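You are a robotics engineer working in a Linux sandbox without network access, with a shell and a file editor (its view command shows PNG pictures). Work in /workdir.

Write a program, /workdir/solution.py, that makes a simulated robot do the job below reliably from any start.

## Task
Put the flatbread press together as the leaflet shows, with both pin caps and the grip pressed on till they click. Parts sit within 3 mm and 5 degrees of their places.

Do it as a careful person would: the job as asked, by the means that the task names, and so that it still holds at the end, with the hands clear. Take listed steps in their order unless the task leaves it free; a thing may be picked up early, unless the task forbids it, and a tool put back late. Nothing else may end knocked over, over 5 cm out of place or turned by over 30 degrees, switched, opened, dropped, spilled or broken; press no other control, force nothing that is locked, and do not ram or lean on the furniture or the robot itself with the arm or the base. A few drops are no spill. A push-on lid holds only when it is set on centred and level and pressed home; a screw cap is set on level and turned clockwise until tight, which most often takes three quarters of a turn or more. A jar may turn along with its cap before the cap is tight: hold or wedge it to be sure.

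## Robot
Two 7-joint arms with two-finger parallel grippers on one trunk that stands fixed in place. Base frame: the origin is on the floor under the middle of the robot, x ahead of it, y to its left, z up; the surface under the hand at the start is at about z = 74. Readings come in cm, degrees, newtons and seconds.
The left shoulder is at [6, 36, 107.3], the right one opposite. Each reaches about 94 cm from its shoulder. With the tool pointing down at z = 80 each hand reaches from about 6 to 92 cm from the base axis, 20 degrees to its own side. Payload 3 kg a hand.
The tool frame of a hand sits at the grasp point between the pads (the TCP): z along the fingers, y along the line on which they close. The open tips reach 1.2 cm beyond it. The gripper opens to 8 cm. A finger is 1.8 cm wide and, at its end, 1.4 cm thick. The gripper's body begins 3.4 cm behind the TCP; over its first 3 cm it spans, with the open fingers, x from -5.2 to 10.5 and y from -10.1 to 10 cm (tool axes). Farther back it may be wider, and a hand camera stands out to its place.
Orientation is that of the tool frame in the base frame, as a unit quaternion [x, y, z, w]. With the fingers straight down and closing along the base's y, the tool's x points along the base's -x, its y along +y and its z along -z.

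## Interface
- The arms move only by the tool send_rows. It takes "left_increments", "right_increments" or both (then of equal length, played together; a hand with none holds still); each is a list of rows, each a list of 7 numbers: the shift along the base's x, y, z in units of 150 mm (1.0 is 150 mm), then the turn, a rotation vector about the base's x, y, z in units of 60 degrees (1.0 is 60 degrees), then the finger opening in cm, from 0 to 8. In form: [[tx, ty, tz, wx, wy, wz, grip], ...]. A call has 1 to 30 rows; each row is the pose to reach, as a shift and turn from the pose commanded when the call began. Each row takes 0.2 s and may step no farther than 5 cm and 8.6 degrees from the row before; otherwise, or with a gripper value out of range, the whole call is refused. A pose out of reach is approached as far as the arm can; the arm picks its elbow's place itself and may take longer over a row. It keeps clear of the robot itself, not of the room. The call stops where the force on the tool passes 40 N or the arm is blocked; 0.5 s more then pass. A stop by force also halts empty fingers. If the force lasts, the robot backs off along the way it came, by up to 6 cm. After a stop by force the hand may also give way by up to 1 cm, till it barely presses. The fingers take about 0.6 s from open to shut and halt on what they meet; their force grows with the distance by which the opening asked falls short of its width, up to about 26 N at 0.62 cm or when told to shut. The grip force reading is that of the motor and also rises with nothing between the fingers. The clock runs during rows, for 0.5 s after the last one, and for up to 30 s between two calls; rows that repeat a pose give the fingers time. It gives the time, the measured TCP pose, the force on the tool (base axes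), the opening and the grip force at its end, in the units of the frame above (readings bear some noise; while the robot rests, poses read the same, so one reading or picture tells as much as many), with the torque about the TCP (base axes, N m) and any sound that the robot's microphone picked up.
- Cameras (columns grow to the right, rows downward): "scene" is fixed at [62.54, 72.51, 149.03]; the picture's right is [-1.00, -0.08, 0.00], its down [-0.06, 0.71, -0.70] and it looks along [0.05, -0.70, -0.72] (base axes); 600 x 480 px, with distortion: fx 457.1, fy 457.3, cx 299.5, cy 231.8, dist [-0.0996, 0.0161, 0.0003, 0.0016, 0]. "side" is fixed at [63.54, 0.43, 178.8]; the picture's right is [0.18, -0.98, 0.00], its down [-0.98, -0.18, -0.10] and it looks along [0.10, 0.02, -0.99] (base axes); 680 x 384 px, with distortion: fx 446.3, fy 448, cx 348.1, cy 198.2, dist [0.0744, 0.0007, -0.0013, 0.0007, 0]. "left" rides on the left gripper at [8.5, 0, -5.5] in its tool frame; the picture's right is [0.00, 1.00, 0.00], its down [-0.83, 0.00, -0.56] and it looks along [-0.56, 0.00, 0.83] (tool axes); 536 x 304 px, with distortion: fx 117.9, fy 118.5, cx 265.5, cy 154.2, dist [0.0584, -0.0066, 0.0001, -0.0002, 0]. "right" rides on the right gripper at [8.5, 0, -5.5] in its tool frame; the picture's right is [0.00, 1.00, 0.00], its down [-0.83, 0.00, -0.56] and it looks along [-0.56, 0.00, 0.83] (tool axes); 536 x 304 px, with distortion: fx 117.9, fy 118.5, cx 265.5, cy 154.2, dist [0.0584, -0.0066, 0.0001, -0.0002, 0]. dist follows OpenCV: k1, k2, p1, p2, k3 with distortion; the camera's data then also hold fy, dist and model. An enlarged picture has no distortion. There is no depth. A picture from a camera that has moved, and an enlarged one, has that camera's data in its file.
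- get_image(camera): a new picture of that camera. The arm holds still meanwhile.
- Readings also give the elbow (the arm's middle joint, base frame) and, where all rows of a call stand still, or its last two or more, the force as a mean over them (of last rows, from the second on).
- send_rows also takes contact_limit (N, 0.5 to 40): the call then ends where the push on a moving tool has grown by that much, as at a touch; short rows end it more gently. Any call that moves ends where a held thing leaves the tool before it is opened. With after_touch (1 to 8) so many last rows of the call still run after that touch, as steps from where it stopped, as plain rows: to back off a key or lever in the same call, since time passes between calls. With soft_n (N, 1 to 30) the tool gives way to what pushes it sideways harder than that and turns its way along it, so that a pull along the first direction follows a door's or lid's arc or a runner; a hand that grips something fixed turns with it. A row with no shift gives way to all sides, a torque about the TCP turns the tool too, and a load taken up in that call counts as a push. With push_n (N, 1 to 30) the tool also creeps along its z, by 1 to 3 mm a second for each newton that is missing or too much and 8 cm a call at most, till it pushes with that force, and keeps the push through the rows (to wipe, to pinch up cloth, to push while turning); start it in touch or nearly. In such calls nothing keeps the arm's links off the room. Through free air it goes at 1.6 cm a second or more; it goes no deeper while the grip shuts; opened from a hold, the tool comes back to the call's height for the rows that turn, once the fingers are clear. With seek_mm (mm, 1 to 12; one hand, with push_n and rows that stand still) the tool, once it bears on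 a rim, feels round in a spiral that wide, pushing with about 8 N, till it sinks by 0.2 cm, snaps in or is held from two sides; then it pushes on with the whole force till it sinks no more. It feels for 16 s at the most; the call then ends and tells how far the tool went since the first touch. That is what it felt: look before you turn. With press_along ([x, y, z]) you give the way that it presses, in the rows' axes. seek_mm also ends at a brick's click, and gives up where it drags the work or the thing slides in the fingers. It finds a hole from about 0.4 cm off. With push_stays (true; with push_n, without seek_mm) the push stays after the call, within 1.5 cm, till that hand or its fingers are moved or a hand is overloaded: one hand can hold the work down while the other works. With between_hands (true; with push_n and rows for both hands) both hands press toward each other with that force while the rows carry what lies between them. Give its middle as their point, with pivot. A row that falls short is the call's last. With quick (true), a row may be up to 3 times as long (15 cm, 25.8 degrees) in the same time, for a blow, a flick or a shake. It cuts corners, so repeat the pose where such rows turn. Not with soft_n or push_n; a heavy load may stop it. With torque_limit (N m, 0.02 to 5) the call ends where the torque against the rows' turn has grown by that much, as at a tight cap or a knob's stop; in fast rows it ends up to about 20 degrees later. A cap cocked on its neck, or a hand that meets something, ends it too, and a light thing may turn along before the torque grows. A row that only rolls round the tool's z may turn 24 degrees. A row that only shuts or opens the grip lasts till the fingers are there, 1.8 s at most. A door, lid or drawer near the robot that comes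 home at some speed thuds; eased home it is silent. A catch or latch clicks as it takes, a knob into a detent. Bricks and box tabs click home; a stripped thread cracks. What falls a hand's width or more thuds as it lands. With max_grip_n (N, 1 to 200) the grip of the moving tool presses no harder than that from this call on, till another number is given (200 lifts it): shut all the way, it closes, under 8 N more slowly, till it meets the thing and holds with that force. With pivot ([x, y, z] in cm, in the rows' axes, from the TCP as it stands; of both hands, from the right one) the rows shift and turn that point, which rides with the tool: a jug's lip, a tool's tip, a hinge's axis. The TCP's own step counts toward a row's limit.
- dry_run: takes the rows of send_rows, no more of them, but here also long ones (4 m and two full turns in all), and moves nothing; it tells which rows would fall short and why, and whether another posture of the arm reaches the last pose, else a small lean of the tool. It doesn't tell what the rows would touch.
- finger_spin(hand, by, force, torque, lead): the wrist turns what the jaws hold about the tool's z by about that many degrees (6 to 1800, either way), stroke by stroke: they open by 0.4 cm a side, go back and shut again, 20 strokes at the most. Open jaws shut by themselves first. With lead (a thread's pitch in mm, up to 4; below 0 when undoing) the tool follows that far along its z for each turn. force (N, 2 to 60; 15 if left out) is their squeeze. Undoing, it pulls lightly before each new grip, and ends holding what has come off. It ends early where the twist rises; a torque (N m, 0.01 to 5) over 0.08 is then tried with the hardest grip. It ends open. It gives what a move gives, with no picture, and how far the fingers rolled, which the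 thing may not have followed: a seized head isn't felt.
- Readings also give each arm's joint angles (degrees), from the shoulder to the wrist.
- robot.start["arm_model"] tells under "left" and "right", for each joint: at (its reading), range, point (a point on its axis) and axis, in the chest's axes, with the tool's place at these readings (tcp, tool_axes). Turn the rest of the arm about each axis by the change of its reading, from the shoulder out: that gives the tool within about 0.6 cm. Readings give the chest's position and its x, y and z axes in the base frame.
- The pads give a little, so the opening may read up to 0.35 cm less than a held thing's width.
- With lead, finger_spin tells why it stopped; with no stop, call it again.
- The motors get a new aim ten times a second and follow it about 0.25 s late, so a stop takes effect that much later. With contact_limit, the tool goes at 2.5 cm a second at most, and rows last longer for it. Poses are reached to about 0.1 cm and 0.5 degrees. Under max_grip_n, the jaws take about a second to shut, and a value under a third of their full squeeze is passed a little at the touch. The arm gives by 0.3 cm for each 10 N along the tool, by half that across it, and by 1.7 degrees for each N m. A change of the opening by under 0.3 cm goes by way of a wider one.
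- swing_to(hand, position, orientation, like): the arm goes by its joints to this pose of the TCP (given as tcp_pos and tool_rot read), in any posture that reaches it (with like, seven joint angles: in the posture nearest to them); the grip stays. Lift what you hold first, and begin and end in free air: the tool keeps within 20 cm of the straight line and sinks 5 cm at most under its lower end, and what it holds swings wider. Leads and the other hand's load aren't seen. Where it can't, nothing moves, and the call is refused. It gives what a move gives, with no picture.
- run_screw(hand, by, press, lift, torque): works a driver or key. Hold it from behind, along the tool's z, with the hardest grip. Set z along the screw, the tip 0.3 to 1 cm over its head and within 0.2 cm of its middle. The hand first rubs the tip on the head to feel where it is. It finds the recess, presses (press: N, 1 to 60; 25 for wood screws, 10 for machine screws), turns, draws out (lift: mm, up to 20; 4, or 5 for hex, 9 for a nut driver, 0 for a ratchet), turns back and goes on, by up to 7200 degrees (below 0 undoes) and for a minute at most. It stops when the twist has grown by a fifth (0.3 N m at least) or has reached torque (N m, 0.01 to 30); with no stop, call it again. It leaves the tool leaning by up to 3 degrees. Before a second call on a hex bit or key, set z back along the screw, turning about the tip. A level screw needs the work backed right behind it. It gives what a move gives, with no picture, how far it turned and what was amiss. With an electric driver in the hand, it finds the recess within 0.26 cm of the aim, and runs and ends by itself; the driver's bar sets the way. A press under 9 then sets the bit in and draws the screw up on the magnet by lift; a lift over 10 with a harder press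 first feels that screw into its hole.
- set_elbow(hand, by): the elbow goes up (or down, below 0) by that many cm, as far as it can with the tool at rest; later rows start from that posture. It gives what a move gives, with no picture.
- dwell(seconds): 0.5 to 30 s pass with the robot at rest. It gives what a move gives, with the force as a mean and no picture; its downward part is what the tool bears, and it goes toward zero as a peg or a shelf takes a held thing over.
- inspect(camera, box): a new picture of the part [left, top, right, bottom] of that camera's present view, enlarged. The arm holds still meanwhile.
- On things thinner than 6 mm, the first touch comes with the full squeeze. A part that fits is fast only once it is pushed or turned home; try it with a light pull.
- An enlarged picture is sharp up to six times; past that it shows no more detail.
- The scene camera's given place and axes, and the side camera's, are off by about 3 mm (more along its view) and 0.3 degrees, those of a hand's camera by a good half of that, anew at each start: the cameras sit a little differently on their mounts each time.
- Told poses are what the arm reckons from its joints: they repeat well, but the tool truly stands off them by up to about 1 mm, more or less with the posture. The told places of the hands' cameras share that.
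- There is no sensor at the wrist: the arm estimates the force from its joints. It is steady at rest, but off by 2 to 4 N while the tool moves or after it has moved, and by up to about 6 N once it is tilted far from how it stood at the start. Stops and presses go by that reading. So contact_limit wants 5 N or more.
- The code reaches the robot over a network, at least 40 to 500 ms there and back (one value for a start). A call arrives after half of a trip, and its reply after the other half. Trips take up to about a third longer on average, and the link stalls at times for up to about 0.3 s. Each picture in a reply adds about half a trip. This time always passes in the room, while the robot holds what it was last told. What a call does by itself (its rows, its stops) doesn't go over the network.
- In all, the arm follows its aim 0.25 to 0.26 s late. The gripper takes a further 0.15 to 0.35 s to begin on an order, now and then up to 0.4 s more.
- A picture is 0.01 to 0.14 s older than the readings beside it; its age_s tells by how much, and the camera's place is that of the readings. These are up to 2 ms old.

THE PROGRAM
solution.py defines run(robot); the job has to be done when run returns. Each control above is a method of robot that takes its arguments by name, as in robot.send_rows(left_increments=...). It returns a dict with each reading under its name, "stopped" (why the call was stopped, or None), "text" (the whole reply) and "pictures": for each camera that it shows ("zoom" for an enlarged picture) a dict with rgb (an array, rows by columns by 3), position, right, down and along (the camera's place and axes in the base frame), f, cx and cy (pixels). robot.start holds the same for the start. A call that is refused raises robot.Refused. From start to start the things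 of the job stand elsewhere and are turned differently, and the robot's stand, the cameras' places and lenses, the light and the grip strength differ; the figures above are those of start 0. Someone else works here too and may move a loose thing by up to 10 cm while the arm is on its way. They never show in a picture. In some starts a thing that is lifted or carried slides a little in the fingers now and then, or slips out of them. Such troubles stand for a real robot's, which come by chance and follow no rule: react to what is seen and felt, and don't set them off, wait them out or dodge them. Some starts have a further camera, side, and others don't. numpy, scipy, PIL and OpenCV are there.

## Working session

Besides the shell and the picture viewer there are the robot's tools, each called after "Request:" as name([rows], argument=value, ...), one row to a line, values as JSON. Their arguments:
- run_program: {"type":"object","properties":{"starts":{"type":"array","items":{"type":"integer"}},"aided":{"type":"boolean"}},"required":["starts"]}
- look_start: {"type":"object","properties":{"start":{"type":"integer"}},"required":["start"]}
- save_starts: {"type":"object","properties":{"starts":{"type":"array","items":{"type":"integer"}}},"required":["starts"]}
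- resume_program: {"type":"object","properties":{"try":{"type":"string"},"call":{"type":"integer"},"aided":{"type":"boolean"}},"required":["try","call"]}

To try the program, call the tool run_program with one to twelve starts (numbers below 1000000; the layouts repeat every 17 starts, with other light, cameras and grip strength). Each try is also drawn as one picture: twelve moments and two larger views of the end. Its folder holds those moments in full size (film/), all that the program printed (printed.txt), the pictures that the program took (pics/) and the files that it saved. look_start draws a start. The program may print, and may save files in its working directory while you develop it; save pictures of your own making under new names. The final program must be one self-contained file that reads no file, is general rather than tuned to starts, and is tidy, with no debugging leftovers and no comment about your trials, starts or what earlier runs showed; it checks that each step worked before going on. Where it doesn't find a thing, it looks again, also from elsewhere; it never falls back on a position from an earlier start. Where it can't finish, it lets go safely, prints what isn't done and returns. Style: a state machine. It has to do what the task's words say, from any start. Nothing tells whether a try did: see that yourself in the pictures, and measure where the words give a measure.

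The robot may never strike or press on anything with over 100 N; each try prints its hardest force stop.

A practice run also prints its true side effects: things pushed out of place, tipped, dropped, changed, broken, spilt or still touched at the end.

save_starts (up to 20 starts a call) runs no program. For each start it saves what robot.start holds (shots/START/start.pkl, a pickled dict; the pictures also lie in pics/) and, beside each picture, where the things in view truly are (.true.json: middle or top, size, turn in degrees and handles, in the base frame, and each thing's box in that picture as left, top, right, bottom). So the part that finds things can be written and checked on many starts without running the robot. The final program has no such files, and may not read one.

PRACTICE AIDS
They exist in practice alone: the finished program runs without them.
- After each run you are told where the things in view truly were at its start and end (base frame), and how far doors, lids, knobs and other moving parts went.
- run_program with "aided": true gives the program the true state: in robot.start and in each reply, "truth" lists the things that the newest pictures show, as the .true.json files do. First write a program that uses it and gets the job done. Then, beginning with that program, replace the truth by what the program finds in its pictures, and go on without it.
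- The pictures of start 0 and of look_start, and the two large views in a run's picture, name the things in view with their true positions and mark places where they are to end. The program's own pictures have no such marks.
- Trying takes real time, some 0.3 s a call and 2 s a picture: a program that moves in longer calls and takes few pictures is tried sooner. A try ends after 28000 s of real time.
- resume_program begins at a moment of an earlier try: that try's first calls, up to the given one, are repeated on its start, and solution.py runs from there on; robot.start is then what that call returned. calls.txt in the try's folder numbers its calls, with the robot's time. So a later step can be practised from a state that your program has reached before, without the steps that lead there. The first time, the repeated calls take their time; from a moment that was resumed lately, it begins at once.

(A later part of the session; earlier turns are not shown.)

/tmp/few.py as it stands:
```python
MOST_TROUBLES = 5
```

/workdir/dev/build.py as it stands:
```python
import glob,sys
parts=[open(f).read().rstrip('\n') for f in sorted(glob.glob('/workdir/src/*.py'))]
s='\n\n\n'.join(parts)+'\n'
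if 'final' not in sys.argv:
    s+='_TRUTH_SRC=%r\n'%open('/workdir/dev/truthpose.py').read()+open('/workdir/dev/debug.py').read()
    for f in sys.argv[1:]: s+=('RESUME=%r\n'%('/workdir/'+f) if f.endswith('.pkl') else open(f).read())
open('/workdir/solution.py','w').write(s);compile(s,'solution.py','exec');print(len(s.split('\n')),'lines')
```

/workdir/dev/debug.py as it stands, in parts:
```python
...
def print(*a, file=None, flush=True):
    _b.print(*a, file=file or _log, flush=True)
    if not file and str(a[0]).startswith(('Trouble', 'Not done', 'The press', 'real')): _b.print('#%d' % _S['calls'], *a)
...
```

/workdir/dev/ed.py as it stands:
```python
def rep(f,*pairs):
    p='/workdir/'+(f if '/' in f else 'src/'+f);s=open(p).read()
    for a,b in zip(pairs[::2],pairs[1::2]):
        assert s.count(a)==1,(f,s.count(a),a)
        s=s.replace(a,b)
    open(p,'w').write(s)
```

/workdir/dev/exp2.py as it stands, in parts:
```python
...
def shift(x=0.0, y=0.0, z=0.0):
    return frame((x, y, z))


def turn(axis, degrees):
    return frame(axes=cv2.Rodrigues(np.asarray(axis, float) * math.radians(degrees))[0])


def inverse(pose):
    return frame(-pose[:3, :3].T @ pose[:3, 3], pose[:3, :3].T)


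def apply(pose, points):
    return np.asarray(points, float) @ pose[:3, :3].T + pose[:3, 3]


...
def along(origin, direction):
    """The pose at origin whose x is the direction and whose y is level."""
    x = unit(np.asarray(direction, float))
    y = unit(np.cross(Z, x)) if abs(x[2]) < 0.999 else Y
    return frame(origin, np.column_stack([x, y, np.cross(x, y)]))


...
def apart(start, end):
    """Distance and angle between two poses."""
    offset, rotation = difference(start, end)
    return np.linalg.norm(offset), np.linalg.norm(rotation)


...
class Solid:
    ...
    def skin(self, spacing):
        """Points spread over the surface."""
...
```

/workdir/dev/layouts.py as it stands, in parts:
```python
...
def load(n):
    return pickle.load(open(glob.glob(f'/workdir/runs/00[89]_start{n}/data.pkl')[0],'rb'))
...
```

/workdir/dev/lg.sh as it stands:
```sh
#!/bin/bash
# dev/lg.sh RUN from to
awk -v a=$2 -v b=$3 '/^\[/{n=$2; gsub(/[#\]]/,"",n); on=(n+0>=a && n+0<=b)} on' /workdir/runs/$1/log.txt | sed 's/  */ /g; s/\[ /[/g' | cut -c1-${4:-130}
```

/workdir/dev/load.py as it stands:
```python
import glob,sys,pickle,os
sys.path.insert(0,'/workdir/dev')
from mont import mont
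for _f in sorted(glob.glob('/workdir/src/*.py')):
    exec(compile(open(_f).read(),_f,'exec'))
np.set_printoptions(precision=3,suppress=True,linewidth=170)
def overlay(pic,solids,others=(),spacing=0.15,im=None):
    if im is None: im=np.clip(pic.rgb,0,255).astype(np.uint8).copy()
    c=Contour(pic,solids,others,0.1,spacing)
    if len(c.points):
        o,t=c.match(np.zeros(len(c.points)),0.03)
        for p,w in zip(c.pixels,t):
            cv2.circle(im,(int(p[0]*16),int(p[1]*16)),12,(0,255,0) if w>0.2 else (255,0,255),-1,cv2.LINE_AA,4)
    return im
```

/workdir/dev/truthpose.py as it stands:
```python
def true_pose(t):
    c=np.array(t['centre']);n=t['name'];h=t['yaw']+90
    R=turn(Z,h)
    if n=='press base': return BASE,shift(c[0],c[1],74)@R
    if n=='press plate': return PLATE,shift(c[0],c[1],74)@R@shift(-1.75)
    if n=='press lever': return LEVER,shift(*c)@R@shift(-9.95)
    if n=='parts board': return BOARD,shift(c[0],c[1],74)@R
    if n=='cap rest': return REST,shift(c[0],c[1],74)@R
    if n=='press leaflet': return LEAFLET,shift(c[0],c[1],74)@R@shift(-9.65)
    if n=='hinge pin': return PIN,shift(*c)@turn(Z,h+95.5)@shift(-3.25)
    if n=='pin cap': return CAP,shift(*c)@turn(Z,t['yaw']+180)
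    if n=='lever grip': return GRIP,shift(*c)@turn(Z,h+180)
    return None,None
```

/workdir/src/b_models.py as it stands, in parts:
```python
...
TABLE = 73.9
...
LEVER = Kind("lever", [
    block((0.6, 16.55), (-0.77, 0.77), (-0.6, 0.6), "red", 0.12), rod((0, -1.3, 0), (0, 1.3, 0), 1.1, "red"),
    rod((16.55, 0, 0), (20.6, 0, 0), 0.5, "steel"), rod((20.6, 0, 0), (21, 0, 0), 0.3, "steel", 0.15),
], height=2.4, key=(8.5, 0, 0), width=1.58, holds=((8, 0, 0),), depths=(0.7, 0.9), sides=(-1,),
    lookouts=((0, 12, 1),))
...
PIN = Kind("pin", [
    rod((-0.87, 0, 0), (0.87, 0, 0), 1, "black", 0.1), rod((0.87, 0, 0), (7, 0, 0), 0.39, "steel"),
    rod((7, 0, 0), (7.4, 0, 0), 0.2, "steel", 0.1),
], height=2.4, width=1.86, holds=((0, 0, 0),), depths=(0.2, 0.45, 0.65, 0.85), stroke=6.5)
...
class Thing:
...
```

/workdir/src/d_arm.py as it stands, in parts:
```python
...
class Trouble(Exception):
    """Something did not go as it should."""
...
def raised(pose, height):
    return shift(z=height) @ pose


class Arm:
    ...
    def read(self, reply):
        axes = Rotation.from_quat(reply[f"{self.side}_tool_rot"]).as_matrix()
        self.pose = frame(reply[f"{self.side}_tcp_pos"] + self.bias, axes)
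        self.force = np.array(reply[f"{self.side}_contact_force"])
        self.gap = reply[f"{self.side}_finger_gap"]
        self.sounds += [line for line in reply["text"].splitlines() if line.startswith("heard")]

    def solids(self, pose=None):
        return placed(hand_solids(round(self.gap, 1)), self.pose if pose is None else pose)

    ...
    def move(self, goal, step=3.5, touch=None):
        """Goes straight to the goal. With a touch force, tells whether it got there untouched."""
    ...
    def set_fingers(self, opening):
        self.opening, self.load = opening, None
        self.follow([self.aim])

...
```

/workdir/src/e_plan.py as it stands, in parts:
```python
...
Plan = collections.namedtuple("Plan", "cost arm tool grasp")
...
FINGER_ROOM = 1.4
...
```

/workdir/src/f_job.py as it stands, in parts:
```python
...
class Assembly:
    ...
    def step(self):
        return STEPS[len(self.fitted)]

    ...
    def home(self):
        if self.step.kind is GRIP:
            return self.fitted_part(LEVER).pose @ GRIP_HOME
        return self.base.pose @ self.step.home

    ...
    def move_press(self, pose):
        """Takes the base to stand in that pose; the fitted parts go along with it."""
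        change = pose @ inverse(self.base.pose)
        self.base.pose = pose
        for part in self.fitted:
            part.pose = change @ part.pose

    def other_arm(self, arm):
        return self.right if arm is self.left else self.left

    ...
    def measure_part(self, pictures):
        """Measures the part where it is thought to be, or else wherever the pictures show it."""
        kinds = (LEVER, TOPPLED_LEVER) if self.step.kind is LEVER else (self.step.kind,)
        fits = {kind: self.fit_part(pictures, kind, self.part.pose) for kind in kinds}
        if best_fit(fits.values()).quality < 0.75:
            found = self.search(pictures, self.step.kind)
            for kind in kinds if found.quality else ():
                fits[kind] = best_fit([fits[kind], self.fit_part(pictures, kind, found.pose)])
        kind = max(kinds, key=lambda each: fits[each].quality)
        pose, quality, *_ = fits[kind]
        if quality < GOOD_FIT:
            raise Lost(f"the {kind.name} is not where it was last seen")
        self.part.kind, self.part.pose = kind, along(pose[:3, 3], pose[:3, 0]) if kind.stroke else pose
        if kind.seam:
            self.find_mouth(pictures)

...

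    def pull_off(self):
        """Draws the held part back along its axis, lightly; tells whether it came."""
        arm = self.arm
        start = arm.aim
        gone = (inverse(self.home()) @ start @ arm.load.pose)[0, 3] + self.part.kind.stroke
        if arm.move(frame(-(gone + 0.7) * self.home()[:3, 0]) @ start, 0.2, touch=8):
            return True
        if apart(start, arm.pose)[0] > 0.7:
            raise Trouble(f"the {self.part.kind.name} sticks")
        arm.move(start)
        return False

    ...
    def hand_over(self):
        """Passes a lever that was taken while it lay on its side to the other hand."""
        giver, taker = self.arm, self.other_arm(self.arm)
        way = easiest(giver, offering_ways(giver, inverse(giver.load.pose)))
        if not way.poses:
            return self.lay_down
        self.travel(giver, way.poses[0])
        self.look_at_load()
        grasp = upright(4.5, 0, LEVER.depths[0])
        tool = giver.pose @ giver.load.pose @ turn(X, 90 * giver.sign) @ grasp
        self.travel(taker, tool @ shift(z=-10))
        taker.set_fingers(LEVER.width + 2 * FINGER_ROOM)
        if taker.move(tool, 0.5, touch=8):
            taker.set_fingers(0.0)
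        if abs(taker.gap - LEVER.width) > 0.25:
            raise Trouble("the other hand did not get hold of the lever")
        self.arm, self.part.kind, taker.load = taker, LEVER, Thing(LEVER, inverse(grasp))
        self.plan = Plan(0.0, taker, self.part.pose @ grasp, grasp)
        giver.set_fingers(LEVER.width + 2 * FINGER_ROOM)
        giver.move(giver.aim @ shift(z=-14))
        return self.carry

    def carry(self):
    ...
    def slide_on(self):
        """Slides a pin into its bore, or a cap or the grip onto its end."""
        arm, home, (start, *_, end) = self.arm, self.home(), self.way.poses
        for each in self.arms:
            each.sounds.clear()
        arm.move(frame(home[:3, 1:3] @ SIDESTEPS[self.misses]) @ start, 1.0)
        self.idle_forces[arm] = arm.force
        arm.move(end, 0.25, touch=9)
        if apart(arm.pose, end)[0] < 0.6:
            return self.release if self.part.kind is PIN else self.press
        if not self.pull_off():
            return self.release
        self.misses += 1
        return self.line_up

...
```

```bash
cd /workdir; cat dev/show.py dev/rp.py | head -60; python3 dev/show.py 027_start69 18 20 21 26; sed -n 1,30p runs/027_start69/log.txt | grep -E "base|press" | cut -c1-150; grep "press v" runs/027_start69/log.txt | cut -c1-120 | tail -18
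```

```text
# python3 dev/show.py RUN n n n ...  : pictures with the believed world overlaid (append r for raw)
exec(open('/workdir/dev/rp.py').read())
ims=[]
for a in sys.argv[2:]:
    if '=' in a: continue
    p=V(sys.argv[1],int(a.rstrip('r')));im=raw(p)
    if not a.endswith('r'):
        ts=p.world+[t for t in [p.load or p.part] if t]
        for t in ts: overlay(p,solids_of([t]),solids_of([u for u in ts if u is not t]),spacing=.3,im=im)
    cv2.putText(im,'%s %s'%(a,p.d['state']),(4,14),0,.5,(255,255,0),1);ims.append(im)
o=dict(x.split('=') for x in sys.argv if '=' in x)
save(ims,cols=int(o.get('c',2 if len(ims)<5 else 3)),w=int(o.get('w',560 if len(ims)<5 else 440)))
# replay helper: V(run,n) -> Picture with .d (saved state)
exec(open('/workdir/dev/load.py').read());exec(open('/workdir/dev/truthpose.py').read())
import time
KINDS={k.name:k for k in (BASE,BOARD,REST,LEAFLET,PLATE,LEVER,PIN,CAP,GRIP)}
def V(run,n):
    f=glob.glob(f'/workdir/runs/{run}*')[0]+'/v%03d'%n
    d=pickle.load(open(f+'.pkl','rb'));data=dict(d['data'],rgb=cv2.imread(f+'.png')[...,::-1])
    p=Picture(data,d['pose'],d['gains'],placed(hand_solids(round(d['gap'],1))[:5],d['tool']));p.d=d;p.n=n
    p.world=[Thing(KINDS[k],T) for k,T,isp in d['world'] if not isp]
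    p.part=d['part'] and Thing(KINDS[d['part'][0]],d['part'][1])
    p.load=d['load'] and Thing(KINDS[d['load'][0]],d['tool']@d['load'][1])
    p.true=[true_pose(t) for t in d['truth']]
    return p
def raw(p): return np.clip(p.rgb,0,255).astype(np.uint8).copy()
def save(ims,name='/tmp/o.png',cols=2,w=800):
    ims=[cv2.resize(i,(w,int(i.shape[0]*w/i.shape[1])),interpolation=cv2.INTER_AREA if i.shape[1]>w else cv2.INTER_CUBIC) for i in ims]
    rows=[]
    for i in range(0,len(ims),cols):
        r=ims[i:i+cols];h=max(a.shape[0] for a in r)
        r=[np.pad(a,((0,h-a.shape[0]),(0,0),(0,0))) for a in r]+[np.zeros((h,w,3),np.uint8)]*(cols-len(r))
        rows.append(np.hstack(r))
    cv2.imwrite(name,np.vstack(rows)[...,::-1])
def ps(T): return '%s h%.1f p%.1f'%(T[:3,3].round(2),heading(T),math.degrees(math.asin(np.clip(T[2,0],-1,1))))
    seek v7 base q0.95 [71.89  8.23 73.9 ] h0.1 p-0.0 ERR [-0.11 -0.27 -0.05] (-90.0,0)
    press v12 q0.96/431 [72.04  8.37 73.9 ] h-0.5 p-0.0 ERR [ 0.04 -0.13 -0.05] (-90.0,0)
    press v13 q0.99/132 [72.03  8.45 73.9 ] h-0.1 p-0.0 ERR [ 0.03 -0.05 -0.05] (-90.0,0)
    press v14 q0.96/120 [72.03  8.45 73.9 ] h-0.1 p-0.0 ERR [ 0.03 -0.05 -0.05] (-90.0,0)
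    press v26 q0.74/190 [71.96  8.29 73.9 ] h-1.5 p-0.0 ERR [-0.04 -0.21 -0.05] (-90.0,0)
    press v30 q0.91/386 [71.96  8.43 73.9 ] h0.1 p-0.0 ERR [-0.04 -0.07 -0.05] (-90.0,0)
    press v31 q0.97/75 [71.99  8.35 73.9 ] h0.3 p-0.0 ERR [-0.01 -0.15 -0.05] (-90.0,0)
    press v33 q0.84/276 [72.01  8.43 73.9 ] h0.0 p-0.0 ERR [ 0.01 -0.07 -0.05] (-90.0,0)
    press v37 q0.81/424 [71.99  8.21 73.9 ] h0.2 p-0.0 ERR [-0.01 -0.29 -0.05] (-90.0,0)
    press v38 q0.91/101 [71.99  8.44 73.9 ] h0.3 p-0.0 ERR [-0.01 -0.06 -0.05] (-90.0,0)
    press v39 q0.89/58 [72.03  8.42 73.9 ] h0.4 p-0.0 ERR [ 0.03 -0.08 -0.05] (-90.0,0)
    press v41 q0.89/520 [72.    8.28 73.9 ] h0.1 p-0.0 ERR [ 0.   -0.22 -0.05] (-90.0,0)
    press v45 q0.83/261 [71.99  8.28 73.9 ] h1.0 p-0.0 ERR [-0.01 -0.22 -0.05] (-90.0,0)
    press v46 q0.85/46 [72.01  8.27 73.9 ] h0.9 p-0.0 ERR [ 0.01 -0.23 -0.05] (-90.0,0)
    press v48 q0.95/301 [72.01  8.26 73.9 ] h0.4 p-0.0 ERR [ 0.01 -0.24 -0.05] (-90.0,0)
    press v52 q0.90/332 [72.01  8.41 73.9 ] h-0.2 p-0.0 ERR [ 0.01 -0.09 -0.05] (-90.0,0)
    press v53 q0.88/79 [72.05  8.38 73.9 ] h-0.4 p-0.0 ERR [ 0.05 -0.12 -0.05] (-90.0,0)
    press v55 q0.94/316 [72.03  8.37 73.9 ] h-0.6 p-0.0 ERR [ 0.03 -0.13 -0.05] (-90.0,0)
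    press v63 q0.77/155 [72.04  8.45 73.9 ] h-0.6 p-0.0 ERR [ 0.04 -0.05 -0.05] (-90.0,0)
    press v64 q1.00/12 [72.04  8.45 73.9 ] h-0.6 p-0.0 ERR [ 0.04 -0.05 -0.05] (-90.0,0)
    press v66 q0.92/130 [72.09  8.28 73.9 ] h0.5 p-0.0 ERR [ 0.09 -0.22 -0.05] (-90.0,0)
    press v68 q0.93/445 [71.98  8.4  73.9 ] h-0.1 p-0.0 ERR [-0.02 -0.1  -0.05] (-90.0,0)
```

View /tmp/o.png

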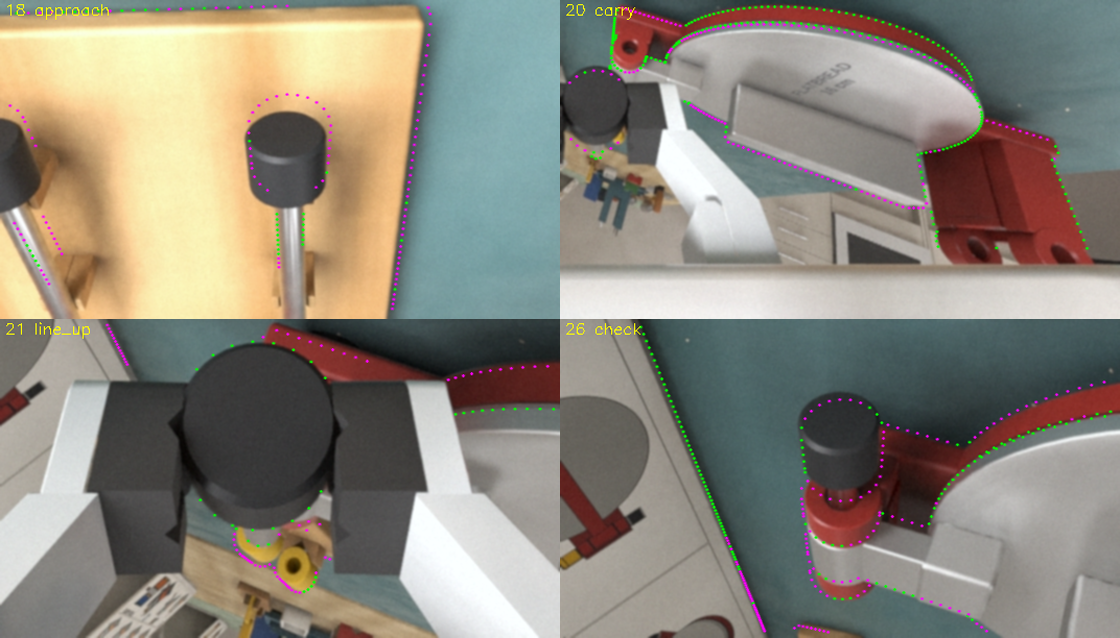

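```bash
cd /workdir; for d in runs/027_* runs/022_*; do python3 - "$d" <<'EOF'
import sys,re
L=open(sys.argv[1]+'/log.txt').read()
o=[]
for seg in L.split('pin is in place')[:-1]:
    p=re.findall(r'part v\d+ \S+ pin \[\s*(\S+)\s+(\S+)',seg)[-1]; b=re.findall(r'press v\d+ \S+ \[\s*(\S+)\s+(\S+)',seg)[-1]
    o.append('%.1f'%(float(b[1])-3.45-float(p[1])))
print(sys.argv[1][-7:],*o,end=' | ')
EOF
done; echo; cat > /tmp/e.py <<'EOF'
exec(open('dev/ed.py').read())
rep('src/f_job.py', '''        if abs(taker.gap - LEVER.width) > 0.25:
            raise Trouble("the other hand did not get hold of the lever")
        self.arm, self.part.kind, taker.load = taker, LEVER, Thing(LEVER, inverse(grasp))
        self.plan = Plan(0.0, taker, self.part.pose @ grasp, grasp)
        giver.set_fingers(LEVER.width + 2 * FINGER_ROOM)
        giver.move(giver.aim @ shift(z=-14))
        return self.carry
''', '''        if abs(taker.gap - LEVER.width) < 0.25:
            self.arm, self.part.kind, taker.load = taker, LEVER, Thing(LEVER, inverse(grasp))
            self.plan = Plan(0.0, taker, self.part.pose @ grasp, grasp)
        spare = self.other_arm(self.arm)
        spare.set_fingers(LEVER.width + 2 * FINGER_ROOM)
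        spare.move(spare.aim @ shift(z=-14))
        if spare is taker:
            raise Trouble("the other hand did not get hold of the lever")
        return self.carry
''', '''        self.part.kind, self.part.pose = kind, along(pose[:3, 3], pose[:3, 0]) if kind.stroke else pose
''', '''        pose = raised(pose, max(TABLE - apply(pose, kind.solids[0].skin(1.0))[:, 2].min(), 0))
        self.part.kind, self.part.pose = kind, along(pose[:3, 3], pose[:3, 0]) if kind.stroke else pose
''')
EOF
python3 /tmp/e.py
```

```text
start61 0.9 0.7 | start62 0.8 0.9 | start63 0.7 0.7 | start64 0.7 0.8 | start65 0.8 1.0 | start66 0.8 0.8 | start67 0.8 1.0 | start68 0.8 0.8 | start69 1.3 1.0 | start70 0.8 0.9 | start71 1.5 0.7 | start72 1.7 0.9 | start38 0.9 1.0 | start40 1.0 1.0 | start46 1.0 0.9 | start47 0.8 1.0 | start48 0.8 1.0 | start49 1.1 0.9 | _start5 1.5 0.8 | start50 0.8 0.9 | 
```

```bash
cd /workdir; cat > /tmp/e.py <<'EOF'
exec(open('dev/ed.py').read())
rep('src/f_job.py', '''        if apart(arm.pose, end)[0] < 0.6:
            return self.release if self.part.kind is PIN else self.press
        if not self.pull_off():
            return self.release
''', '''        if apart(arm.pose, end)[0] < 0.6:
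            return self.release if self.part.kind is PIN else self.press
        through_hinge = self.part.kind is PIN and self.way_left() < 2.9
        if through_hinge or not self.pull_off():
            return self.release
''', '''    def pull_off(self):
        """Draws the held part back along its axis, lightly; tells whether it came."""
        arm = self.arm
        start = arm.aim
        gone = (inverse(self.home()) @ start @ arm.load.pose)[0, 3] + self.part.kind.stroke
''', '''    def way_left(self):
        """How far the held part has still to slide to its place."""
        return -(inverse(self.home()) @ self.arm.aim @ self.arm.load.pose)[0, 3]

    def pull_off(self):
        """Draws the held part back along its axis, lightly; tells whether it came."""
        arm = self.arm
        start, gone = arm.aim, self.part.kind.stroke - self.way_left()
''')
EOF
python3 /tmp/e.py; python3 dev/build.py /tmp/few.py runs/027_start69/st65_slide_on.pkl
```

```text
1610 lines
```

Request:
resume_program(try="027_start69", call=65, aided=true)

```text
start 69: the program ran to its end; ended at 510 s after 180 calls; force stops 0; side effects: none; picture: runs/028_start69/film.png
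truly, at the start (base frame, cm): press plate middle [65.0, 30.5, 76.0], turned 161.0 degrees; press lever middle [74.1, -13.5, 77.0], turned -68.0 degrees; hinge pin middle [76.8, -25.4, 77.0], turned -74.0 degrees; hinge pin middle [69.8, -28.2, 77.0], turned -74.0 degrees; pin cap middle [84.3, 31.6, 76.6], turned 109.0 degrees; pin cap middle [82.0, 38.2, 76.6], turned 109.0 degrees; lever grip middle [84.6, -20.1, 77.0], turned -68.0 degrees; parts board middle [76.7, -20.6, 75.5], turned -68.0 degrees; press base middle [72.0, 8.5, 77.8], turned -90.0 degrees; cap rest middle [83.2, 34.9, 75.1], turned -71.0 degrees
truly, at the end (base frame, cm): press plate middle [73.8, 8.5, 78.0], turned -90.0 degrees; press lever middle [71.5, 8.5, 80.6], turned -90.0 degrees; hinge pin middle [61.6, 8.4, 80.5], turned -2.0 degrees; hinge pin middle [82.4, 8.4, 77.5], turned -180.0 degrees; pin cap middle [61.6, 12.2, 80.5], turned 0.0 degrees; pin cap middle [82.4, 12.2, 77.5], turned 1.0 degrees; lever grip middle [82.0, 8.5, 80.6], turned -90.0 degrees; cap rest middle [83.1, 34.9, 75.1], turned -71.0 degrees; parts board middle [76.7, -20.5, 75.5], turned -68.0 degrees; press base middle [72.0, 8.5, 77.8], turned -90.0 degrees
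#245 The press is put together.
#245 real 230s cpu 23s pictures 66
```

```bash
cd /workdir; sed -n 1,36p runs/028_start69/log.txt | cut -c1-150
```

```text
[0s #65] slide_on 
      #67 r [82.1, 2.43, 78.3] F [-0.7, -2.6, -0.3] gap 1.86 39.3 ['TOUCH']
[158s #67] release 
[163s #70] check 
    part v23 q0.86/120 pin [82.44  2.74 77.17] h88.7 p0.0 ERR [ 0.11 -0.11 -0.33] (-175.0,88)
    press v23 q0.83/223 [71.96  8.26 73.9 ] h-1.4 p-0.0 ERR [-0.04 -0.24 -0.05] (-90.0,0)
The plate's pin is in place.
[168s #75] approach 
    part v25 q0.98/71 cap [82.1  38.09 76.54] h-71.5 p0.0 ERR [ 0.1  -0.11 -0.06] (109.0,90) mouth 0.19/-0.40
[179s #80] pick left cost 1.8 lean [ 1. -4.] spin -71
      #83 l [81.93, 38.26, 77.5] F [-0.1, -0.6, 2.0] gap 3.27 0.1 
      #84 l [81.93, 38.26, 77.5] gap 1.89 39.1
      #85 l [81.94, 38.3, 80.99] gap 1.89 39.0
[192s #85] carry 
    load v26 q0.86/26 off [0.03 0.   0.02] h-0.0 p-0.0 ERR [ 0.08 -0.12 -0.05] (-103.0,90)
    load v27 q0.77/34 off [0.04 0.01 0.  ] h-0.0 p-0.2 ERR [ 0.06 -0.14 -0.01] (179.0,90)
    press v27 q0.88/391 [71.95  8.41 73.9 ] h0.0 p-0.0 ERR [-0.05 -0.09 -0.05] (-90.0,0)
[198s #89] brace 
      #92 r [82.75, -1.43, 78.42] F [-0.9, -2.6, 0.6] gap 0.0 30.3 
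      #93 r [82.77, 2.36, 78.41] F [-0.4, -2.4, 1.7] gap 0.0 30.5 
[211s #93] line_up 
    load v28 q0.85/34 off [ 0.05  0.   -0.01] h0.0 p-0.2 ERR [ 0.09 -0.16 -0.11] (-180.0,90)
    press v28 q0.98/72 [72.01  8.36 73.9 ] h0.3 p-0.0 ERR [ 0.01 -0.14 -0.05] (-90.0,0)
[213s #95] slide_on 
      #97 l [82.15, 12.27, 78.45] F [2.1, 1.6, 1.6] gap 1.89 39.1 
[218s #97] press 
      #98 r [82.75, 2.46, 78.41] F [-0.4, -4.6, 1.5] gap 0.0 30.5 
      #99 r [82.74, 2.51, 78.41] F [-1.8, -5.1, 1.2] gap 0.0 30.8 ['heard: snap']
[221s #99] release 
[230s #103] check 
    part v30 q0.97/112 cap [82.43 12.04 77.49] h-90.1 p0.0 ERR [ 0.03 -0.16 -0.01] (1.0,90) mouth 0.23/-0.39
    press v30 q0.87/262 [72.02  8.4  73.9 ] h0.1 p-0.0 ERR [ 0.02 -0.1  -0.05] (-90.0,0)
The plate's pin cap is in place.
[235s #108] approach 
    part v32 q0.92/204 lever [ 64.87 -17.31  76.74] h21.5 p-0.0 ERR [ 0.03 -0.17 -0.26] (-68.0,90)
[248s #114] pick right cost 1.2 lean [-0.  0.] spin 21
```

```bash
cd /workdir; cat > dev/moved.py <<'EOF'
# test aid: shifts what the program believes, as if someone had moved things
import random as _rnd2
MOST_TROUBLES = 6
_M = dict(rng=None, done=set())
def _mover(name):
    old = getattr(Assembly, name)
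    def new(self):
        if _M['rng'] is None: _M['rng'] = _rnd2.Random('m' + str(self.robot.start['pictures']['left']['rgb'].sum()))
        rng = _M['rng']; n = len(self.fitted)
        if n not in _M['done'] and rng.random() < MOVE:
            _M['done'].add(n)
            a, d = rng.uniform(0, 6.28), rng.choice([1, 2, 4, 7, 9])
            what = 'base' if name in ('carry', 'line_up') else 'part'
            T = shift(d * math.cos(a), d * math.sin(a))
            if what == 'base':
                self.move_press(T @ self.base.pose @ turn(Z, rng.uniform(-4, 4)))
                if name == 'line_up': self.way = self.way._replace(poses=[T @ p for p in self.way.poses])
            else:
                self.part.pose = T @ self.part.pose; self.plan = self.plan._replace(tool=T @ self.plan.tool)
            print('Trouble? MOVED', what, self.step.name, name, T[:2, 3])
        return old(self)
    setattr(Assembly, name, new)
for _n in ('approach', 'pick', 'carry', 'line_up'): _mover(_n)
EOF
echo "MOVE=0.16" > /tmp/mv.py; python3 dev/build.py dev/moved.py /tmp/mv.py
```

```text
1632 lines
```

Request:
run_program(starts=[73,74,75,76,77,79], aided=true)

```text
start 73: the program ran to its end; ended at 674 s after 370 calls; force stops 0; side effects: none; picture: runs/029_start73/film.png
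truly, at the start (base frame, cm): press plate middle [67.6, 27.2, 76.0], turned -138.0 degrees; press lever middle [69.2, -17.2, 77.0], turned -85.0 degrees; hinge pin middle [68.3, -29.4, 77.0], turned -90.0 degrees; hinge pin middle [60.8, -30.1, 77.0], turned -90.0 degrees; pin cap middle [84.1, 23.8, 76.6], turned 91.0 degrees; pin cap middle [84.0, 30.8, 76.6], turned 91.0 degrees; lever grip middle [77.3, -26.5, 77.0], turned -85.0 degrees; parts board middle [69.6, -24.7, 75.5], turned -85.0 degrees
truly, at the end (base frame, cm): press plate middle [73.8, 3.6, 78.0], turned -90.0 degrees; press lever middle [71.6, 3.3, 80.6], turned -91.0 degrees; hinge pin middle [82.4, 3.3, 77.5], turned 180.0 degrees; hinge pin middle [61.6, 3.3, 80.5], turned 0.0 degrees; pin cap middle [61.6, 7.1, 80.5], turned 0.0 degrees; pin cap middle [82.4, 7.1, 77.5], turned 180.0 degrees; lever grip middle [82.0, 3.1, 80.6], turned -91.0 degrees; parts board middle [69.6, -24.7, 75.5], turned -85.0 degrees; cap rest middle [83.8, 27.3, 75.1], turned -89.0 degrees; press base middle [72.0, 3.5, 77.8], turned -90.0 degrees
#26 Trouble? MOVED base plate carry [-0.79  1.84]
#133 Trouble? MOVED part lever pick [ 0.38 -0.93]
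#136 Trouble: the hand met something on its way down to the lever.
#265 Trouble? MOVED part grip pick [3.88 0.98]
#310 Trouble: the grip does not sit in its place.
#313 Trouble: no grip lies where a hand can take it.
#327 Trouble: no grip lies where a hand can take it.
#340 Trouble: no grip lies where a hand can take it.
#353 Trouble: no grip lies where a hand can take it.
#366 Trouble: no grip lies where a hand can take it.
#366 Not done: grip
#370 real 638s cpu 213s pictures 100

start 74: the program ran to its end; ended at 688 s after 374 calls; force stops 0; side effects: none; picture: runs/029_start74/film.png
truly, at the start (base frame, cm): press plate middle [66.5, 38.3, 76.0], turned -96.0 degrees; press lever middle [72.5, -7.0, 77.0], turned -93.0 degrees; hinge pin middle [69.9, -18.9, 77.0], turned -98.0 degrees; hinge pin middle [62.4, -18.5, 77.0], turned -98.0 degrees; pin cap middle [84.3, 30.7, 76.6], turned 97.0 degrees; pin cap middle [83.4, 37.6, 76.6], turned 97.0 degrees; lever grip middle [79.2, -17.3, 77.0], turned -93.0 degrees; parts board middle [71.9, -14.4, 75.5], turned -93.0 degrees; press base middle [72.0, 13.5, 77.8], turned -90.0 degrees; cap rest middle [83.9, 34.2, 75.1], turned -83.0 degrees
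truly, at the end (base frame, cm): press plate middle [73.7, 13.6, 78.0], turned -90.0 degrees; press lever middle [71.5, 13.6, 80.6], turned -90.0 degrees; hinge pin middle [61.6, 13.3, 80.5], turned -2.0 degrees; hinge pin middle [82.4, 13.3, 77.5], turned -180.0 degrees; pin cap middle [61.6, 17.1, 80.5], turned 0.0 degrees; pin cap middle [82.4, 17.1, 77.5], turned 0.0 degrees; lever grip middle [82.0, 13.7, 80.6], turned -90.0 degrees; cap rest middle [83.9, 34.2, 75.1], turned -83.0 degrees; parts board middle [71.9, -15.2, 75.5], turned -94.0 degrees; press base middle [72.0, 13.5, 77.8], turned -90.0 degrees
#22 Trouble: the plate is not where it was last seen.
#67 Trouble? MOVED base plate line_up [-1.17  1.62]
#69 Trouble: the base is not where it was last seen.
#109 Trouble? MOVED base plate's pin carry [ 1.12 -3.84]
#130 Trouble: the base is not where it was last seen.
#161 Trouble? MOVED part plate's pin cap pick [-8.77  2.02]
#165 Trouble: the fingers closed to 0.0 cm, which is not the cap.
#173 Trouble: the cap is not where it was last seen.
#262 Trouble? MOVED base lever's pin carry [-0.09  1.  ]
#317 Trouble? MOVED part grip pick [-0.41 -0.91]
#374 The press is put together.
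#374 real 598s cpu 149s pictures 104

start 75: the program ran to its end; ended at 490 s after 273 calls; force stops 0; side effects: none; picture: runs/029_start75/film.png
truly, at the start (base frame, cm): press plate middle [66.6, 28.5, 76.0], turned -3.0 degrees; press lever middle [69.6, -13.6, 77.0], turned -77.0 degrees; hinge pin middle [70.4, -25.8, 77.0], turned -82.0 degrees; hinge pin middle [63.1, -27.5, 77.0], turned -82.0 degrees; pin cap middle [81.3, 19.4, 76.6], turned 90.0 degrees; pin cap middle [81.3, 26.4, 76.6], turned 90.0 degrees; lever grip middle [78.9, -21.7, 77.0], turned -77.0 degrees; parts board middle [71.1, -20.9, 75.5], turned -77.0 degrees; cap rest middle [81.3, 22.9, 75.1], turned -90.0 degrees; press base middle [72.0, 3.5, 77.8], turned -90.0 degrees
truly, at the end (base frame, cm): press plate middle [73.7, 3.5, 78.0], turned -90.0 degrees; press lever middle [71.6, 3.5, 80.6], turned -90.0 degrees; hinge pin middle [61.6, 3.3, 80.5], turned -2.0 degrees; hinge pin middle [82.4, 3.3, 77.5], turned 180.0 degrees; pin cap middle [61.6, 7.1, 80.5], turned 0.0 degrees; pin cap middle [82.4, 7.1, 77.5], turned 180.0 degrees; lever grip middle [82.0, 3.5, 80.6], turned -90.0 degrees; parts board middle [71.1, -21.0, 75.5], turned -77.0 degrees; cap rest middle [81.3, 22.9, 75.1], turned -90.0 degrees; press base middle [72.0, 3.5, 77.8], turned -90.0 degrees
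#16 Trouble? MOVED part plate approach [ 0.2  -0.98]
#141 Trouble? MOVED base lever's pin carry [-1.96 -0.42]
#175 Trouble? MOVED base lever's pin cap line_up [3.78 8.17]
#177 Trouble: the base is not where it was last seen.
#273 The press is put together.
#273 real 416s cpu 65s pictures 73

start 76: the program ran to its end; ended at 689 s after 383 calls; force stops 0; side effects: none; picture: runs/029_start76/film.png
truly, at the start (base frame, cm): press plate middle [66.9, 27.6, 76.0], turned 126.0 degrees; press lever middle [76.5, -14.9, 77.0], turned -109.0 degrees; hinge pin middle [70.7, -25.6, 77.0], turned -114.0 degrees; hinge pin middle [63.6, -23.2, 77.0], turned -114.0 degrees; pin cap middle [84.8, 23.5, 76.6], turned 85.0 degrees; pin cap middle [85.4, 30.5, 76.6], turned 85.0 degrees; lever grip middle [80.1, -26.7, 77.0], turned -109.0 degrees; press base middle [72.0, 3.5, 77.8], turned -90.0 degrees; cap rest middle [85.1, 27.0, 75.1], turned -95.0 degrees
truly, at the end (base frame, cm): press plate middle [73.8, 3.5, 78.0], turned -90.0 degrees; press lever middle [71.5, 3.6, 80.6], turned -90.0 degrees; hinge pin middle [61.6, 3.3, 80.5], turned -180.0 degrees; hinge pin middle [82.4, 3.3, 77.5], turned 180.0 degrees; pin cap middle [82.4, 7.1, 77.5], turned 180.0 degrees; pin cap middle [61.6, 7.1, 80.5], turned 0.0 degrees; lever grip middle [82.0, 3.5, 80.6], turned -90.0 degrees; parts board middle [73.8, -21.9, 75.5], turned -109.0 degrees; cap rest middle [85.1, 26.7, 75.1], turned -98.0 degrees; press base middle [72.0, 3.5, 77.8], turned -90.0 degrees
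#23 Trouble? MOVED part plate pick [-2.29  3.28]
#27 Trouble: the fingers closed to 0.0 cm, which is not the plate.
#97 Trouble? MOVED base plate's pin cap carry [ 2.24 -3.31]
#112 Trouble: the hand met something on its way down to the cap.
#124 Trouble: the hand met something on its way down to the cap.
#172 Trouble: no grasp was found in which the cap can be fitted.
#188 Trouble: the base is not where it was last seen.
#246 Trouble: no pin lies where a hand can take it.
#259 Trouble: no pin lies where a hand can take it.
#309 Trouble? MOVED base lever's pin cap carry [-1.7  -3.62]
#313 Trouble: the base is not where it was last seen.
#347 Trouble? MOVED part grip approach [-0.6  0.8]
#383 The press is put together.
#383 real 646s cpu 191s pictures 101

start 77: the program ran to its end; ended at 429 s after 247 calls; force stops 0; side effects: none; picture: runs/029_start77/film.png
truly, at the start (base frame, cm): press plate middle [69.2, 30.1, 76.0], turned 6.0 degrees; press lever middle [74.1, -19.8, 77.0], turned -105.0 degrees; hinge pin middle [69.1, -31.0, 77.0], turned -110.0 degrees; hinge pin middle [61.8, -29.1, 77.0], turned -110.0 degrees; pin cap middle [83.5, 13.8, 76.6], turned 84.0 degrees; pin cap middle [84.3, 20.7, 76.6], turned 84.0 degrees; lever grip middle [78.6, -31.4, 77.0], turned -105.0 degrees; parts board middle [72.0, -27.0, 75.5], turned -105.0 degrees; press base middle [72.0, -1.5, 77.8], turned -90.0 degrees; cap rest middle [83.9, 17.3, 75.1], turned -96.0 degrees
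truly, at the end (base frame, cm): press plate middle [73.8, -1.5, 78.0], turned -90.0 degrees; press lever middle [71.5, -1.4, 80.6], turned -90.0 degrees; hinge pin middle [61.6, -1.6, 80.5], turned -2.0 degrees; hinge pin middle [82.4, -1.7, 77.5], turned -180.0 degrees; pin cap middle [61.6, 2.2, 80.5], turned 0.0 degrees; pin cap middle [82.4, 2.1, 77.5], turned 180.0 degrees; lever grip middle [82.0, -1.4, 80.6], turned -90.0 degrees; parts board middle [71.9, -27.1, 75.5], turned -105.0 degrees; cap rest middle [83.8, 17.2, 75.1], turned -97.0 degrees
#26 Trouble? MOVED base plate carry [0.58 0.81]
#73 Trouble? MOVED part plate's pin cap approach [7.8  4.49]
#77 Trouble: the left arm was stopped on its way.
#167 Trouble: no cap lies where a hand can take it.
#180 Trouble? MOVED part lever's pin cap approach [ 3.98 -0.39]
#247 The press is put together.
#247 real 389s cpu 85s pictures 69

start 79: the program ran to its end; ended at 465 s after 300 calls; force stops 0; side effects: none; picture: runs/029_start79/film.png
truly, at the start (base frame, cm): press plate middle [67.2, 26.3, 76.0], turned -45.0 degrees; press lever middle [71.0, -23.0, 77.0], turned -94.0 degrees; hinge pin middle [68.2, -34.9, 77.0], turned -99.0 degrees; hinge pin middle [60.7, -34.4, 77.0], turned -99.0 degrees; pin cap middle [84.6, 20.4, 76.6], turned 93.0 degrees; pin cap middle [84.3, 27.4, 76.6], turned 93.0 degrees; lever grip middle [77.6, -33.5, 77.0], turned -94.0 degrees; parts board middle [70.3, -30.5, 75.5], turned -94.0 degrees; press base middle [72.0, -1.5, 77.8], turned -90.0 degrees; cap rest middle [84.5, 23.9, 75.1], turned -87.0 degrees
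truly, at the end (base frame, cm): press plate middle [73.8, -1.5, 78.0], turned -90.0 degrees; press lever middle [71.5, -1.5, 80.6], turned -90.0 degrees; hinge pin middle [61.6, -1.6, 80.5], turned 180.0 degrees; hinge pin middle [82.4, -1.7, 77.5], turned -180.0 degrees; pin cap middle [61.6, 2.2, 80.5], turned 0.0 degrees; pin cap middle [82.4, 2.1, 77.5], turned 1.0 degrees; lever grip middle [82.0, -1.6, 80.6], turned -90.0 degrees; parts board middle [70.3, -30.4, 75.5], turned -94.0 degrees; cap rest middle [84.2, 23.9, 75.1], turned -89.0 degrees
#151 Trouble? MOVED part lever's pin pick [-2.3  -3.28]
#155 Trouble: the fingers closed to 0.0 cm, which is not the pin.
#190 Trouble? MOVED part lever's pin cap pick [-0.48 -0.88]
#240 Trouble? MOVED part grip pick [-5.23 -7.32]
#244 Trouble: the fingers closed to 0.0 cm, which is not the grip.
#300 The press is put together.
#300 real 385s cpu 54s pictures 77
```

```bash
cd /workdir; bash dev/lg.sh 029_start73 260 327 | cut -c1-150 | head -70
```

```text
[426s #260] approach 
 part v67 q0.87/164 grip [59.62 20.29 75.13] h179.2 p0.0 ERR [-0.03 -0.12 -0.07] (-91.0,89) mouth 0.81/0.01
Trouble? MOVED part grip pick [3.88 0.98]
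[431s #265] pick left cost 3.1 lean [-0. -20.] spin -1
 #268 l [62.44, 21.23, 75.89] F [-1.6, 0.9, 0.6] gap 3.74 0.0 
 #269 l [62.44, 21.23, 75.91] gap 2.26 35.6
 #270 l [62.45, 21.24, 79.38] gap 2.26 34.8
[442s #270] carry 
 load v68 q0.54/82 off [0.1 0.04 -0.07] h-0.1 p8.0 ERR [4.1 -0.06 -0.19] (-89.0,91)
[442s #271] lay_down 
 #275 l [58.48, -7.07, 75.96] F [1.1, 0.3, 3.7] gap 2.26 35.0 
[455s #277] approach 
 part v70 q0.87/118 grip [55.22 -7.15 75.27] h179.3 p-0.0 ERR [-0.13 -0.06 0.07] (-91.0,88) mouth 0.39/0.02
[461s #282] pick left cost 3.2 lean [-0. -20.] spin -1
 #285 l [54.12, -7.23, 76.0] F [-0.9, 1.8, -1.3] gap 3.65 0.1 
 #286 l [54.13, -7.23, 75.98] gap 2.15 34.3
 #287 l [54.13, -7.22, 79.48] gap 2.15 35.2
[473s #287] carry 
 load v71 q0.77/65 off [-0.03 -0.02 0.02] h0.4 p-0.9 ERR [-0.17 -0.06 0.04] (-91.0,88)
 load v72 q0.93/27 off [-0.04 -0.02 0.01] h0.5 p-1.0 ERR [-0.13 -0.05 0.04] (-90.0,90)
 load v73 q0.99/27 off [-0.06 -0.01 -0.01] h0.5 p-1.2 ERR [-0.08 0.01 0.04] (-91.0,89)
 press v73 q0.84/167 [72.19 3.63 73.9 ] h-1.0 p-0.0 ERR [0.19 0.13 -0.05] (-90.0,0)
 hinged v73 q0.77/407 lever [-10.4 -0.09 6.6 ] h0.4 p0.0 ERR [0.14 0.02 -0.1 ] (-90.0,90)
[482s #294] line_up 
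 load v74 q0.79/34 off [-0.08 -0.02 -0.01] h0.5 p-1.1 ERR [-0.1 0.01 0.04] (-91.0,89)
 press v74 q0.95/14 [72.19 3.63 73.9 ] h-1.0 p-0.0 ERR [0.19 0.13 -0.05] (-90.0,0)
[483s #296] slide_on 
 #298 l [80.96, 3.7, 81.37] F [1.0, 0.2, 0.6] gap 2.15 35.2 
[489s #298] press 
 #299 l [80.79, 3.71, 81.37] F [0.1, -0.8, 0.3] gap 2.15 34.1 
 #300 l [80.78, 3.71, 81.37] F [1.3, 0.3, 0.4] gap 2.15 34.7 
 #301 l [80.75, 3.72, 81.37] F [2.7, -1.4, 0.0] gap 2.15 35.6 
 #302 l [80.65, 3.76, 81.4] F [2.3, -0.1, 0.1] gap 2.15 35.5 ['heard: snap']
[493s #302] release 
[496s #305] check 
 seek v76 grip q0.65 [85.02 1.47 76.32] h-98.3 p7.4 ERR [3.04 -1.49 -4.3 ] (-91.0,90)
 part v76 q0.68/69 grip [85.21 1.35 76.19] h-102.8 p10.5 ERR [3.24 -1.61 -4.44] (-91.0,90) mouth 0.03/-0.05
 press v76 q0.69/113 [72.18 3.58 73.9 ] h-0.9 p-0.0 ERR [0.18 0.08 -0.05] (-90.0,0)
Trouble: the grip does not sit in its place.
[500s #310] recover 
Trouble: no grip lies where a hand can take it.
[509s #313] recover 
[512s #316] survey 
 seek v79 leaflet q0.85 [88.92 5.45 73.9 ] h1.9 p0.0 ERR [-0.44 -0.33 -0.1 ] (-87.0,0)
 seek v82 leaflet q0.79 [89.15 5.77 73.9 ] h3.2 p0.0 ERR [-0.21 0.2 -0.1 ] (-87.0,0)
 seek v81 base q0.86 [71.9 3.31 73.9 ] h-0.3 p-0.0 ERR [-0.1 -0.19 -0.05] (-90.0,0)
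 seek v81 grip q0.98 [91.88 -6.72 76.38] h110.4 p5.1 ERR [9.93 -9.96 -4.23] (-91.0,90)
 seek v81 parts board q0.92 [69.52 -24.79 73.9 ] h5.0 p-0.0 ERR [-0.08 -0.09 -0.15] (-85.0,0)
 seek v81 cap rest q0.98 [84.06 27.15 73.9 ] h1.7 p-0.0 ERR [0.26 -0.15 -0.15] (-89.0,0)
Trouble: no grip lies where a hand can take it.
[522s #327] recover 
```

```bash
cd /workdir; bash dev/lg.sh 029_start76 86 175 | cut -c1-140 | head -62; echo; bash dev/lg.sh 029_start77 73 80 | cut -c1-220 | head; grep "^#7[4-7] " runs/029_start77/follow.txt
```

```text
[154s #87] approach 
 part v27 q0.93/62 cap [85.39 30.42 76.58] h-95.3 p0.0 ERR [-0.01 -0.08 -0.02] (85.0,90) mouth 0.29/-0.39
[164s #92] pick left cost 2.1 lean [-11. -11.] spin -96
 #95 l [85.27, 30.79, 77.54] F [0.9, 0.9, 0.5] gap 3.3 0.0 
 #96 l [85.26, 30.81, 77.65] gap 1.9 26.9
 #97 l [85.23, 30.8, 81.06] gap 1.9 25.7
Trouble? MOVED base plate's pin cap carry [2.24 -3.31]
[175s #97] carry 
 load v28 q0.82/34 off [0. 0.01 -0.09] h0.0 p-0.6 ERR [-0.04 -0.09 0.05] (171.0,90)
[175s #98] lay_down 
 #102 l [59.62, -6.69, 77.24] F [1.8, -0.3, 0.8] gap 1.9 26.1 ['TOUCH']
[187s #104] approach 
 part v30 q0.76/112 cap [59.56 -7.24 74.9 ] h-92.7 p-0.0 ERR [-0.04 -0.14 -0.1 ] (-3.0,90) mouth 0.14/-0.40
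[192s #109] pick left cost 6.5 lean [-20. 1.] spin -93
 #112 l [59.68, -5.05, 80.35] F [-0.4, 1.5, -0.9] gap 3.26 0.0 ['TOUCH']
Trouble: the hand met something on its way down to the cap.
[198s #112] recover 
[202s #116] approach 
 seek v32 cap q0.69 [59.53 -7.19 74.95] h89.2 p3.4 ERR [-0.07 -0.09 -0.05] (-3.0,90)
 part v32 q0.69/112 cap [59.53 -7.19 74.95] h-92.1 p-0.0 ERR [-0.07 -0.09 -0.05] (-3.0,90) mouth 0.16/-0.41
[207s #121] pick left cost 9.7 lean [0. -0.] spin -92
 #124 l [59.61, -7.02, 76.55] F [-0.2, 1.0, -0.2] gap 3.29 0.0 ['TOUCH']
Trouble: the hand met something on its way down to the cap.
[220s #124] recover 
[224s #128] approach 
 seek v34 cap q0.65 [59.54 -7.21 74.92] h88.1 p1.5 ERR [-0.06 -0.11 -0.08] (-3.0,90)
 part v34 q0.66/112 cap [59.55 -7.21 74.92] h-92.4 p-0.0 ERR [-0.05 -0.11 -0.08] (-3.0,90) mouth 0.16/-0.40
[229s #133] pick left cost 9.8 lean [10. -4.] spin -92
 #136 l [59.51, -7.18, 75.83] F [2.0, -0.2, -0.5] gap 3.28 0.0 
 #137 l [59.52, -7.18, 75.83] gap 1.9 26.2
 #138 l [59.52, -7.19, 79.34] gap 1.9 25.7
[245s #138] carry 
 load v35 q0.83/34 off [-0. 0. -0.01] h-0.0 p-0.0 ERR [-0.04 -0.16 -0.1 ] (-3.0,90)
[245s #139] lay_down 
 #141 l [57.05, -4.44, 75.81] F [1.2, 0.4, 0.6] gap 1.9 26.1 
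[253s #143] approach 
 part v37 q0.94/112 cap [56.98 -4.39 74.9 ] h-92.6 p-0.0 ERR [-0.02 -0.09 -0.1 ] (-3.0,90) mouth 0.36/-0.19
[259s #148] pick left cost 9.6 lean [10. -0.] spin -93
 #150 l [57.06, -4.38, 75.9] F [1.5, 0.7, -0.3] gap 3.3 0.0 
 #151 l [57.05, -4.38, 75.9] gap 1.9 25.7
 #152 l [57.06, -4.33, 79.38] gap 1.9 26.0
[269s #152] carry 
 load v38 q0.85/34 off [-0.01 0.01 -0.08] h-0.0 p-0.2 ERR [-0.07 -0.19 -0.11] (-3.0,90)
[269s #153] lay_down 
 #155 l [57.01, -4.52, 75.91] F [-0.1, 1.3, 0.6] gap 1.9 26.2 ['TOUCH']
[276s #157] approach 
 part v40 q0.90/112 cap [57.21 -4.59 74.94] h-93.2 p-0.0 ERR [-0.09 -0.09 -0.06] (-10.0,87) mouth 0.30/-0.19
[281s #162] pick left cost 9.6 lean [10. -1.] spin -93
 #165 l [57.32, -4.61, 75.88] F [-0.1, 1.0, 0.2] gap 3.26 0.0 
 #166 l [57.27, -4.57, 75.87] gap 1.88 25.4
 #167 l [57.23, -4.57, 79.39] gap 1.88 26.4
[292s #167] carry 
 load v41 q0.88/34 off [0.08 0. -0.04] h0.0 p-0.3 ERR [0. -0.21 -0.09] (-10.0,87)
[292s #168] lay_down 
 #170 l [57.1, -4.4, 75.83] F [1.4, 1.1, 2.1] gap 1.88 25.8 
Trouble: no grasp was found in which the cap can be fitted.
[299s #172] recover 
[303s #175] approach 
 part v43 q0.90/73 cap [84.63 23.39 76.59] h-96.0 p0.0 ERR [-0.07 -0.11 -0.01] (-6.0,90) mouth 0.16/-0.40

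[134s #73] approach 
 #77 l [88.88, 19.82, 84.87] F [-0.3, -0.2, -0.6] gap 8.0 0.1 ['left hand out of reach, approached as far as the arm can: row 2 (r
Trouble: the left arm was stopped on its way.
[144s #77] recover 
[146s #80] approach 
 part v26 q0.93/72 cap [84.37 20.75 76.62] h-95.7 p0.0 ERR [0.07 0.05 0.02] (84.0,90) mouth 0.33/-0.39
#74 approach r 14 by [-23.36 -37.66   3.07] [ 14.98  10.17 -89.46] err [-0.1   0.09 -0.05] [ 0.34 -0.23 -0.23] F [1.3 1.  0.4]
#75 approach l 14 by [ 25.91 -22.56  -3.1 ] [  2.28 -14.5  -96.64] err [0.04 0.   0.08] [ 0.05 -0.09 -0.4 ] F [-1.3  1.2  0.7]
#77 approach l 2 by [ 6.94 -0.76 -0.05] [-0.02 -0.03  0.29] err [-0.91  0.23 -0.03] [-0.11  0.1  -0.34] F [-0.3 -0.2 -0.6]
```

```bash
cd /workdir; python3 dev/show.py 029_start73 75 76 81r 76r; cat dev/refit.py
```

```text
# python3 dev/refit.py RUN n m : refit the part in work in these views
exec(open('/workdir/dev/rp.py').read())
P=[V(sys.argv[1],int(n)) for n in sys.argv[2:]];p=P[-1];k=p.part.kind;oth=solids_of(p.world)
f=fit_lying(P,k,p.part.pose,oth);print(k.name,ps(f.pose),f[1:],[coloured_share(q,k,f.pose,oth) for q in P])
save([overlay(q,placed(k.solids,f.pose),oth) for q in P],w=560)
```

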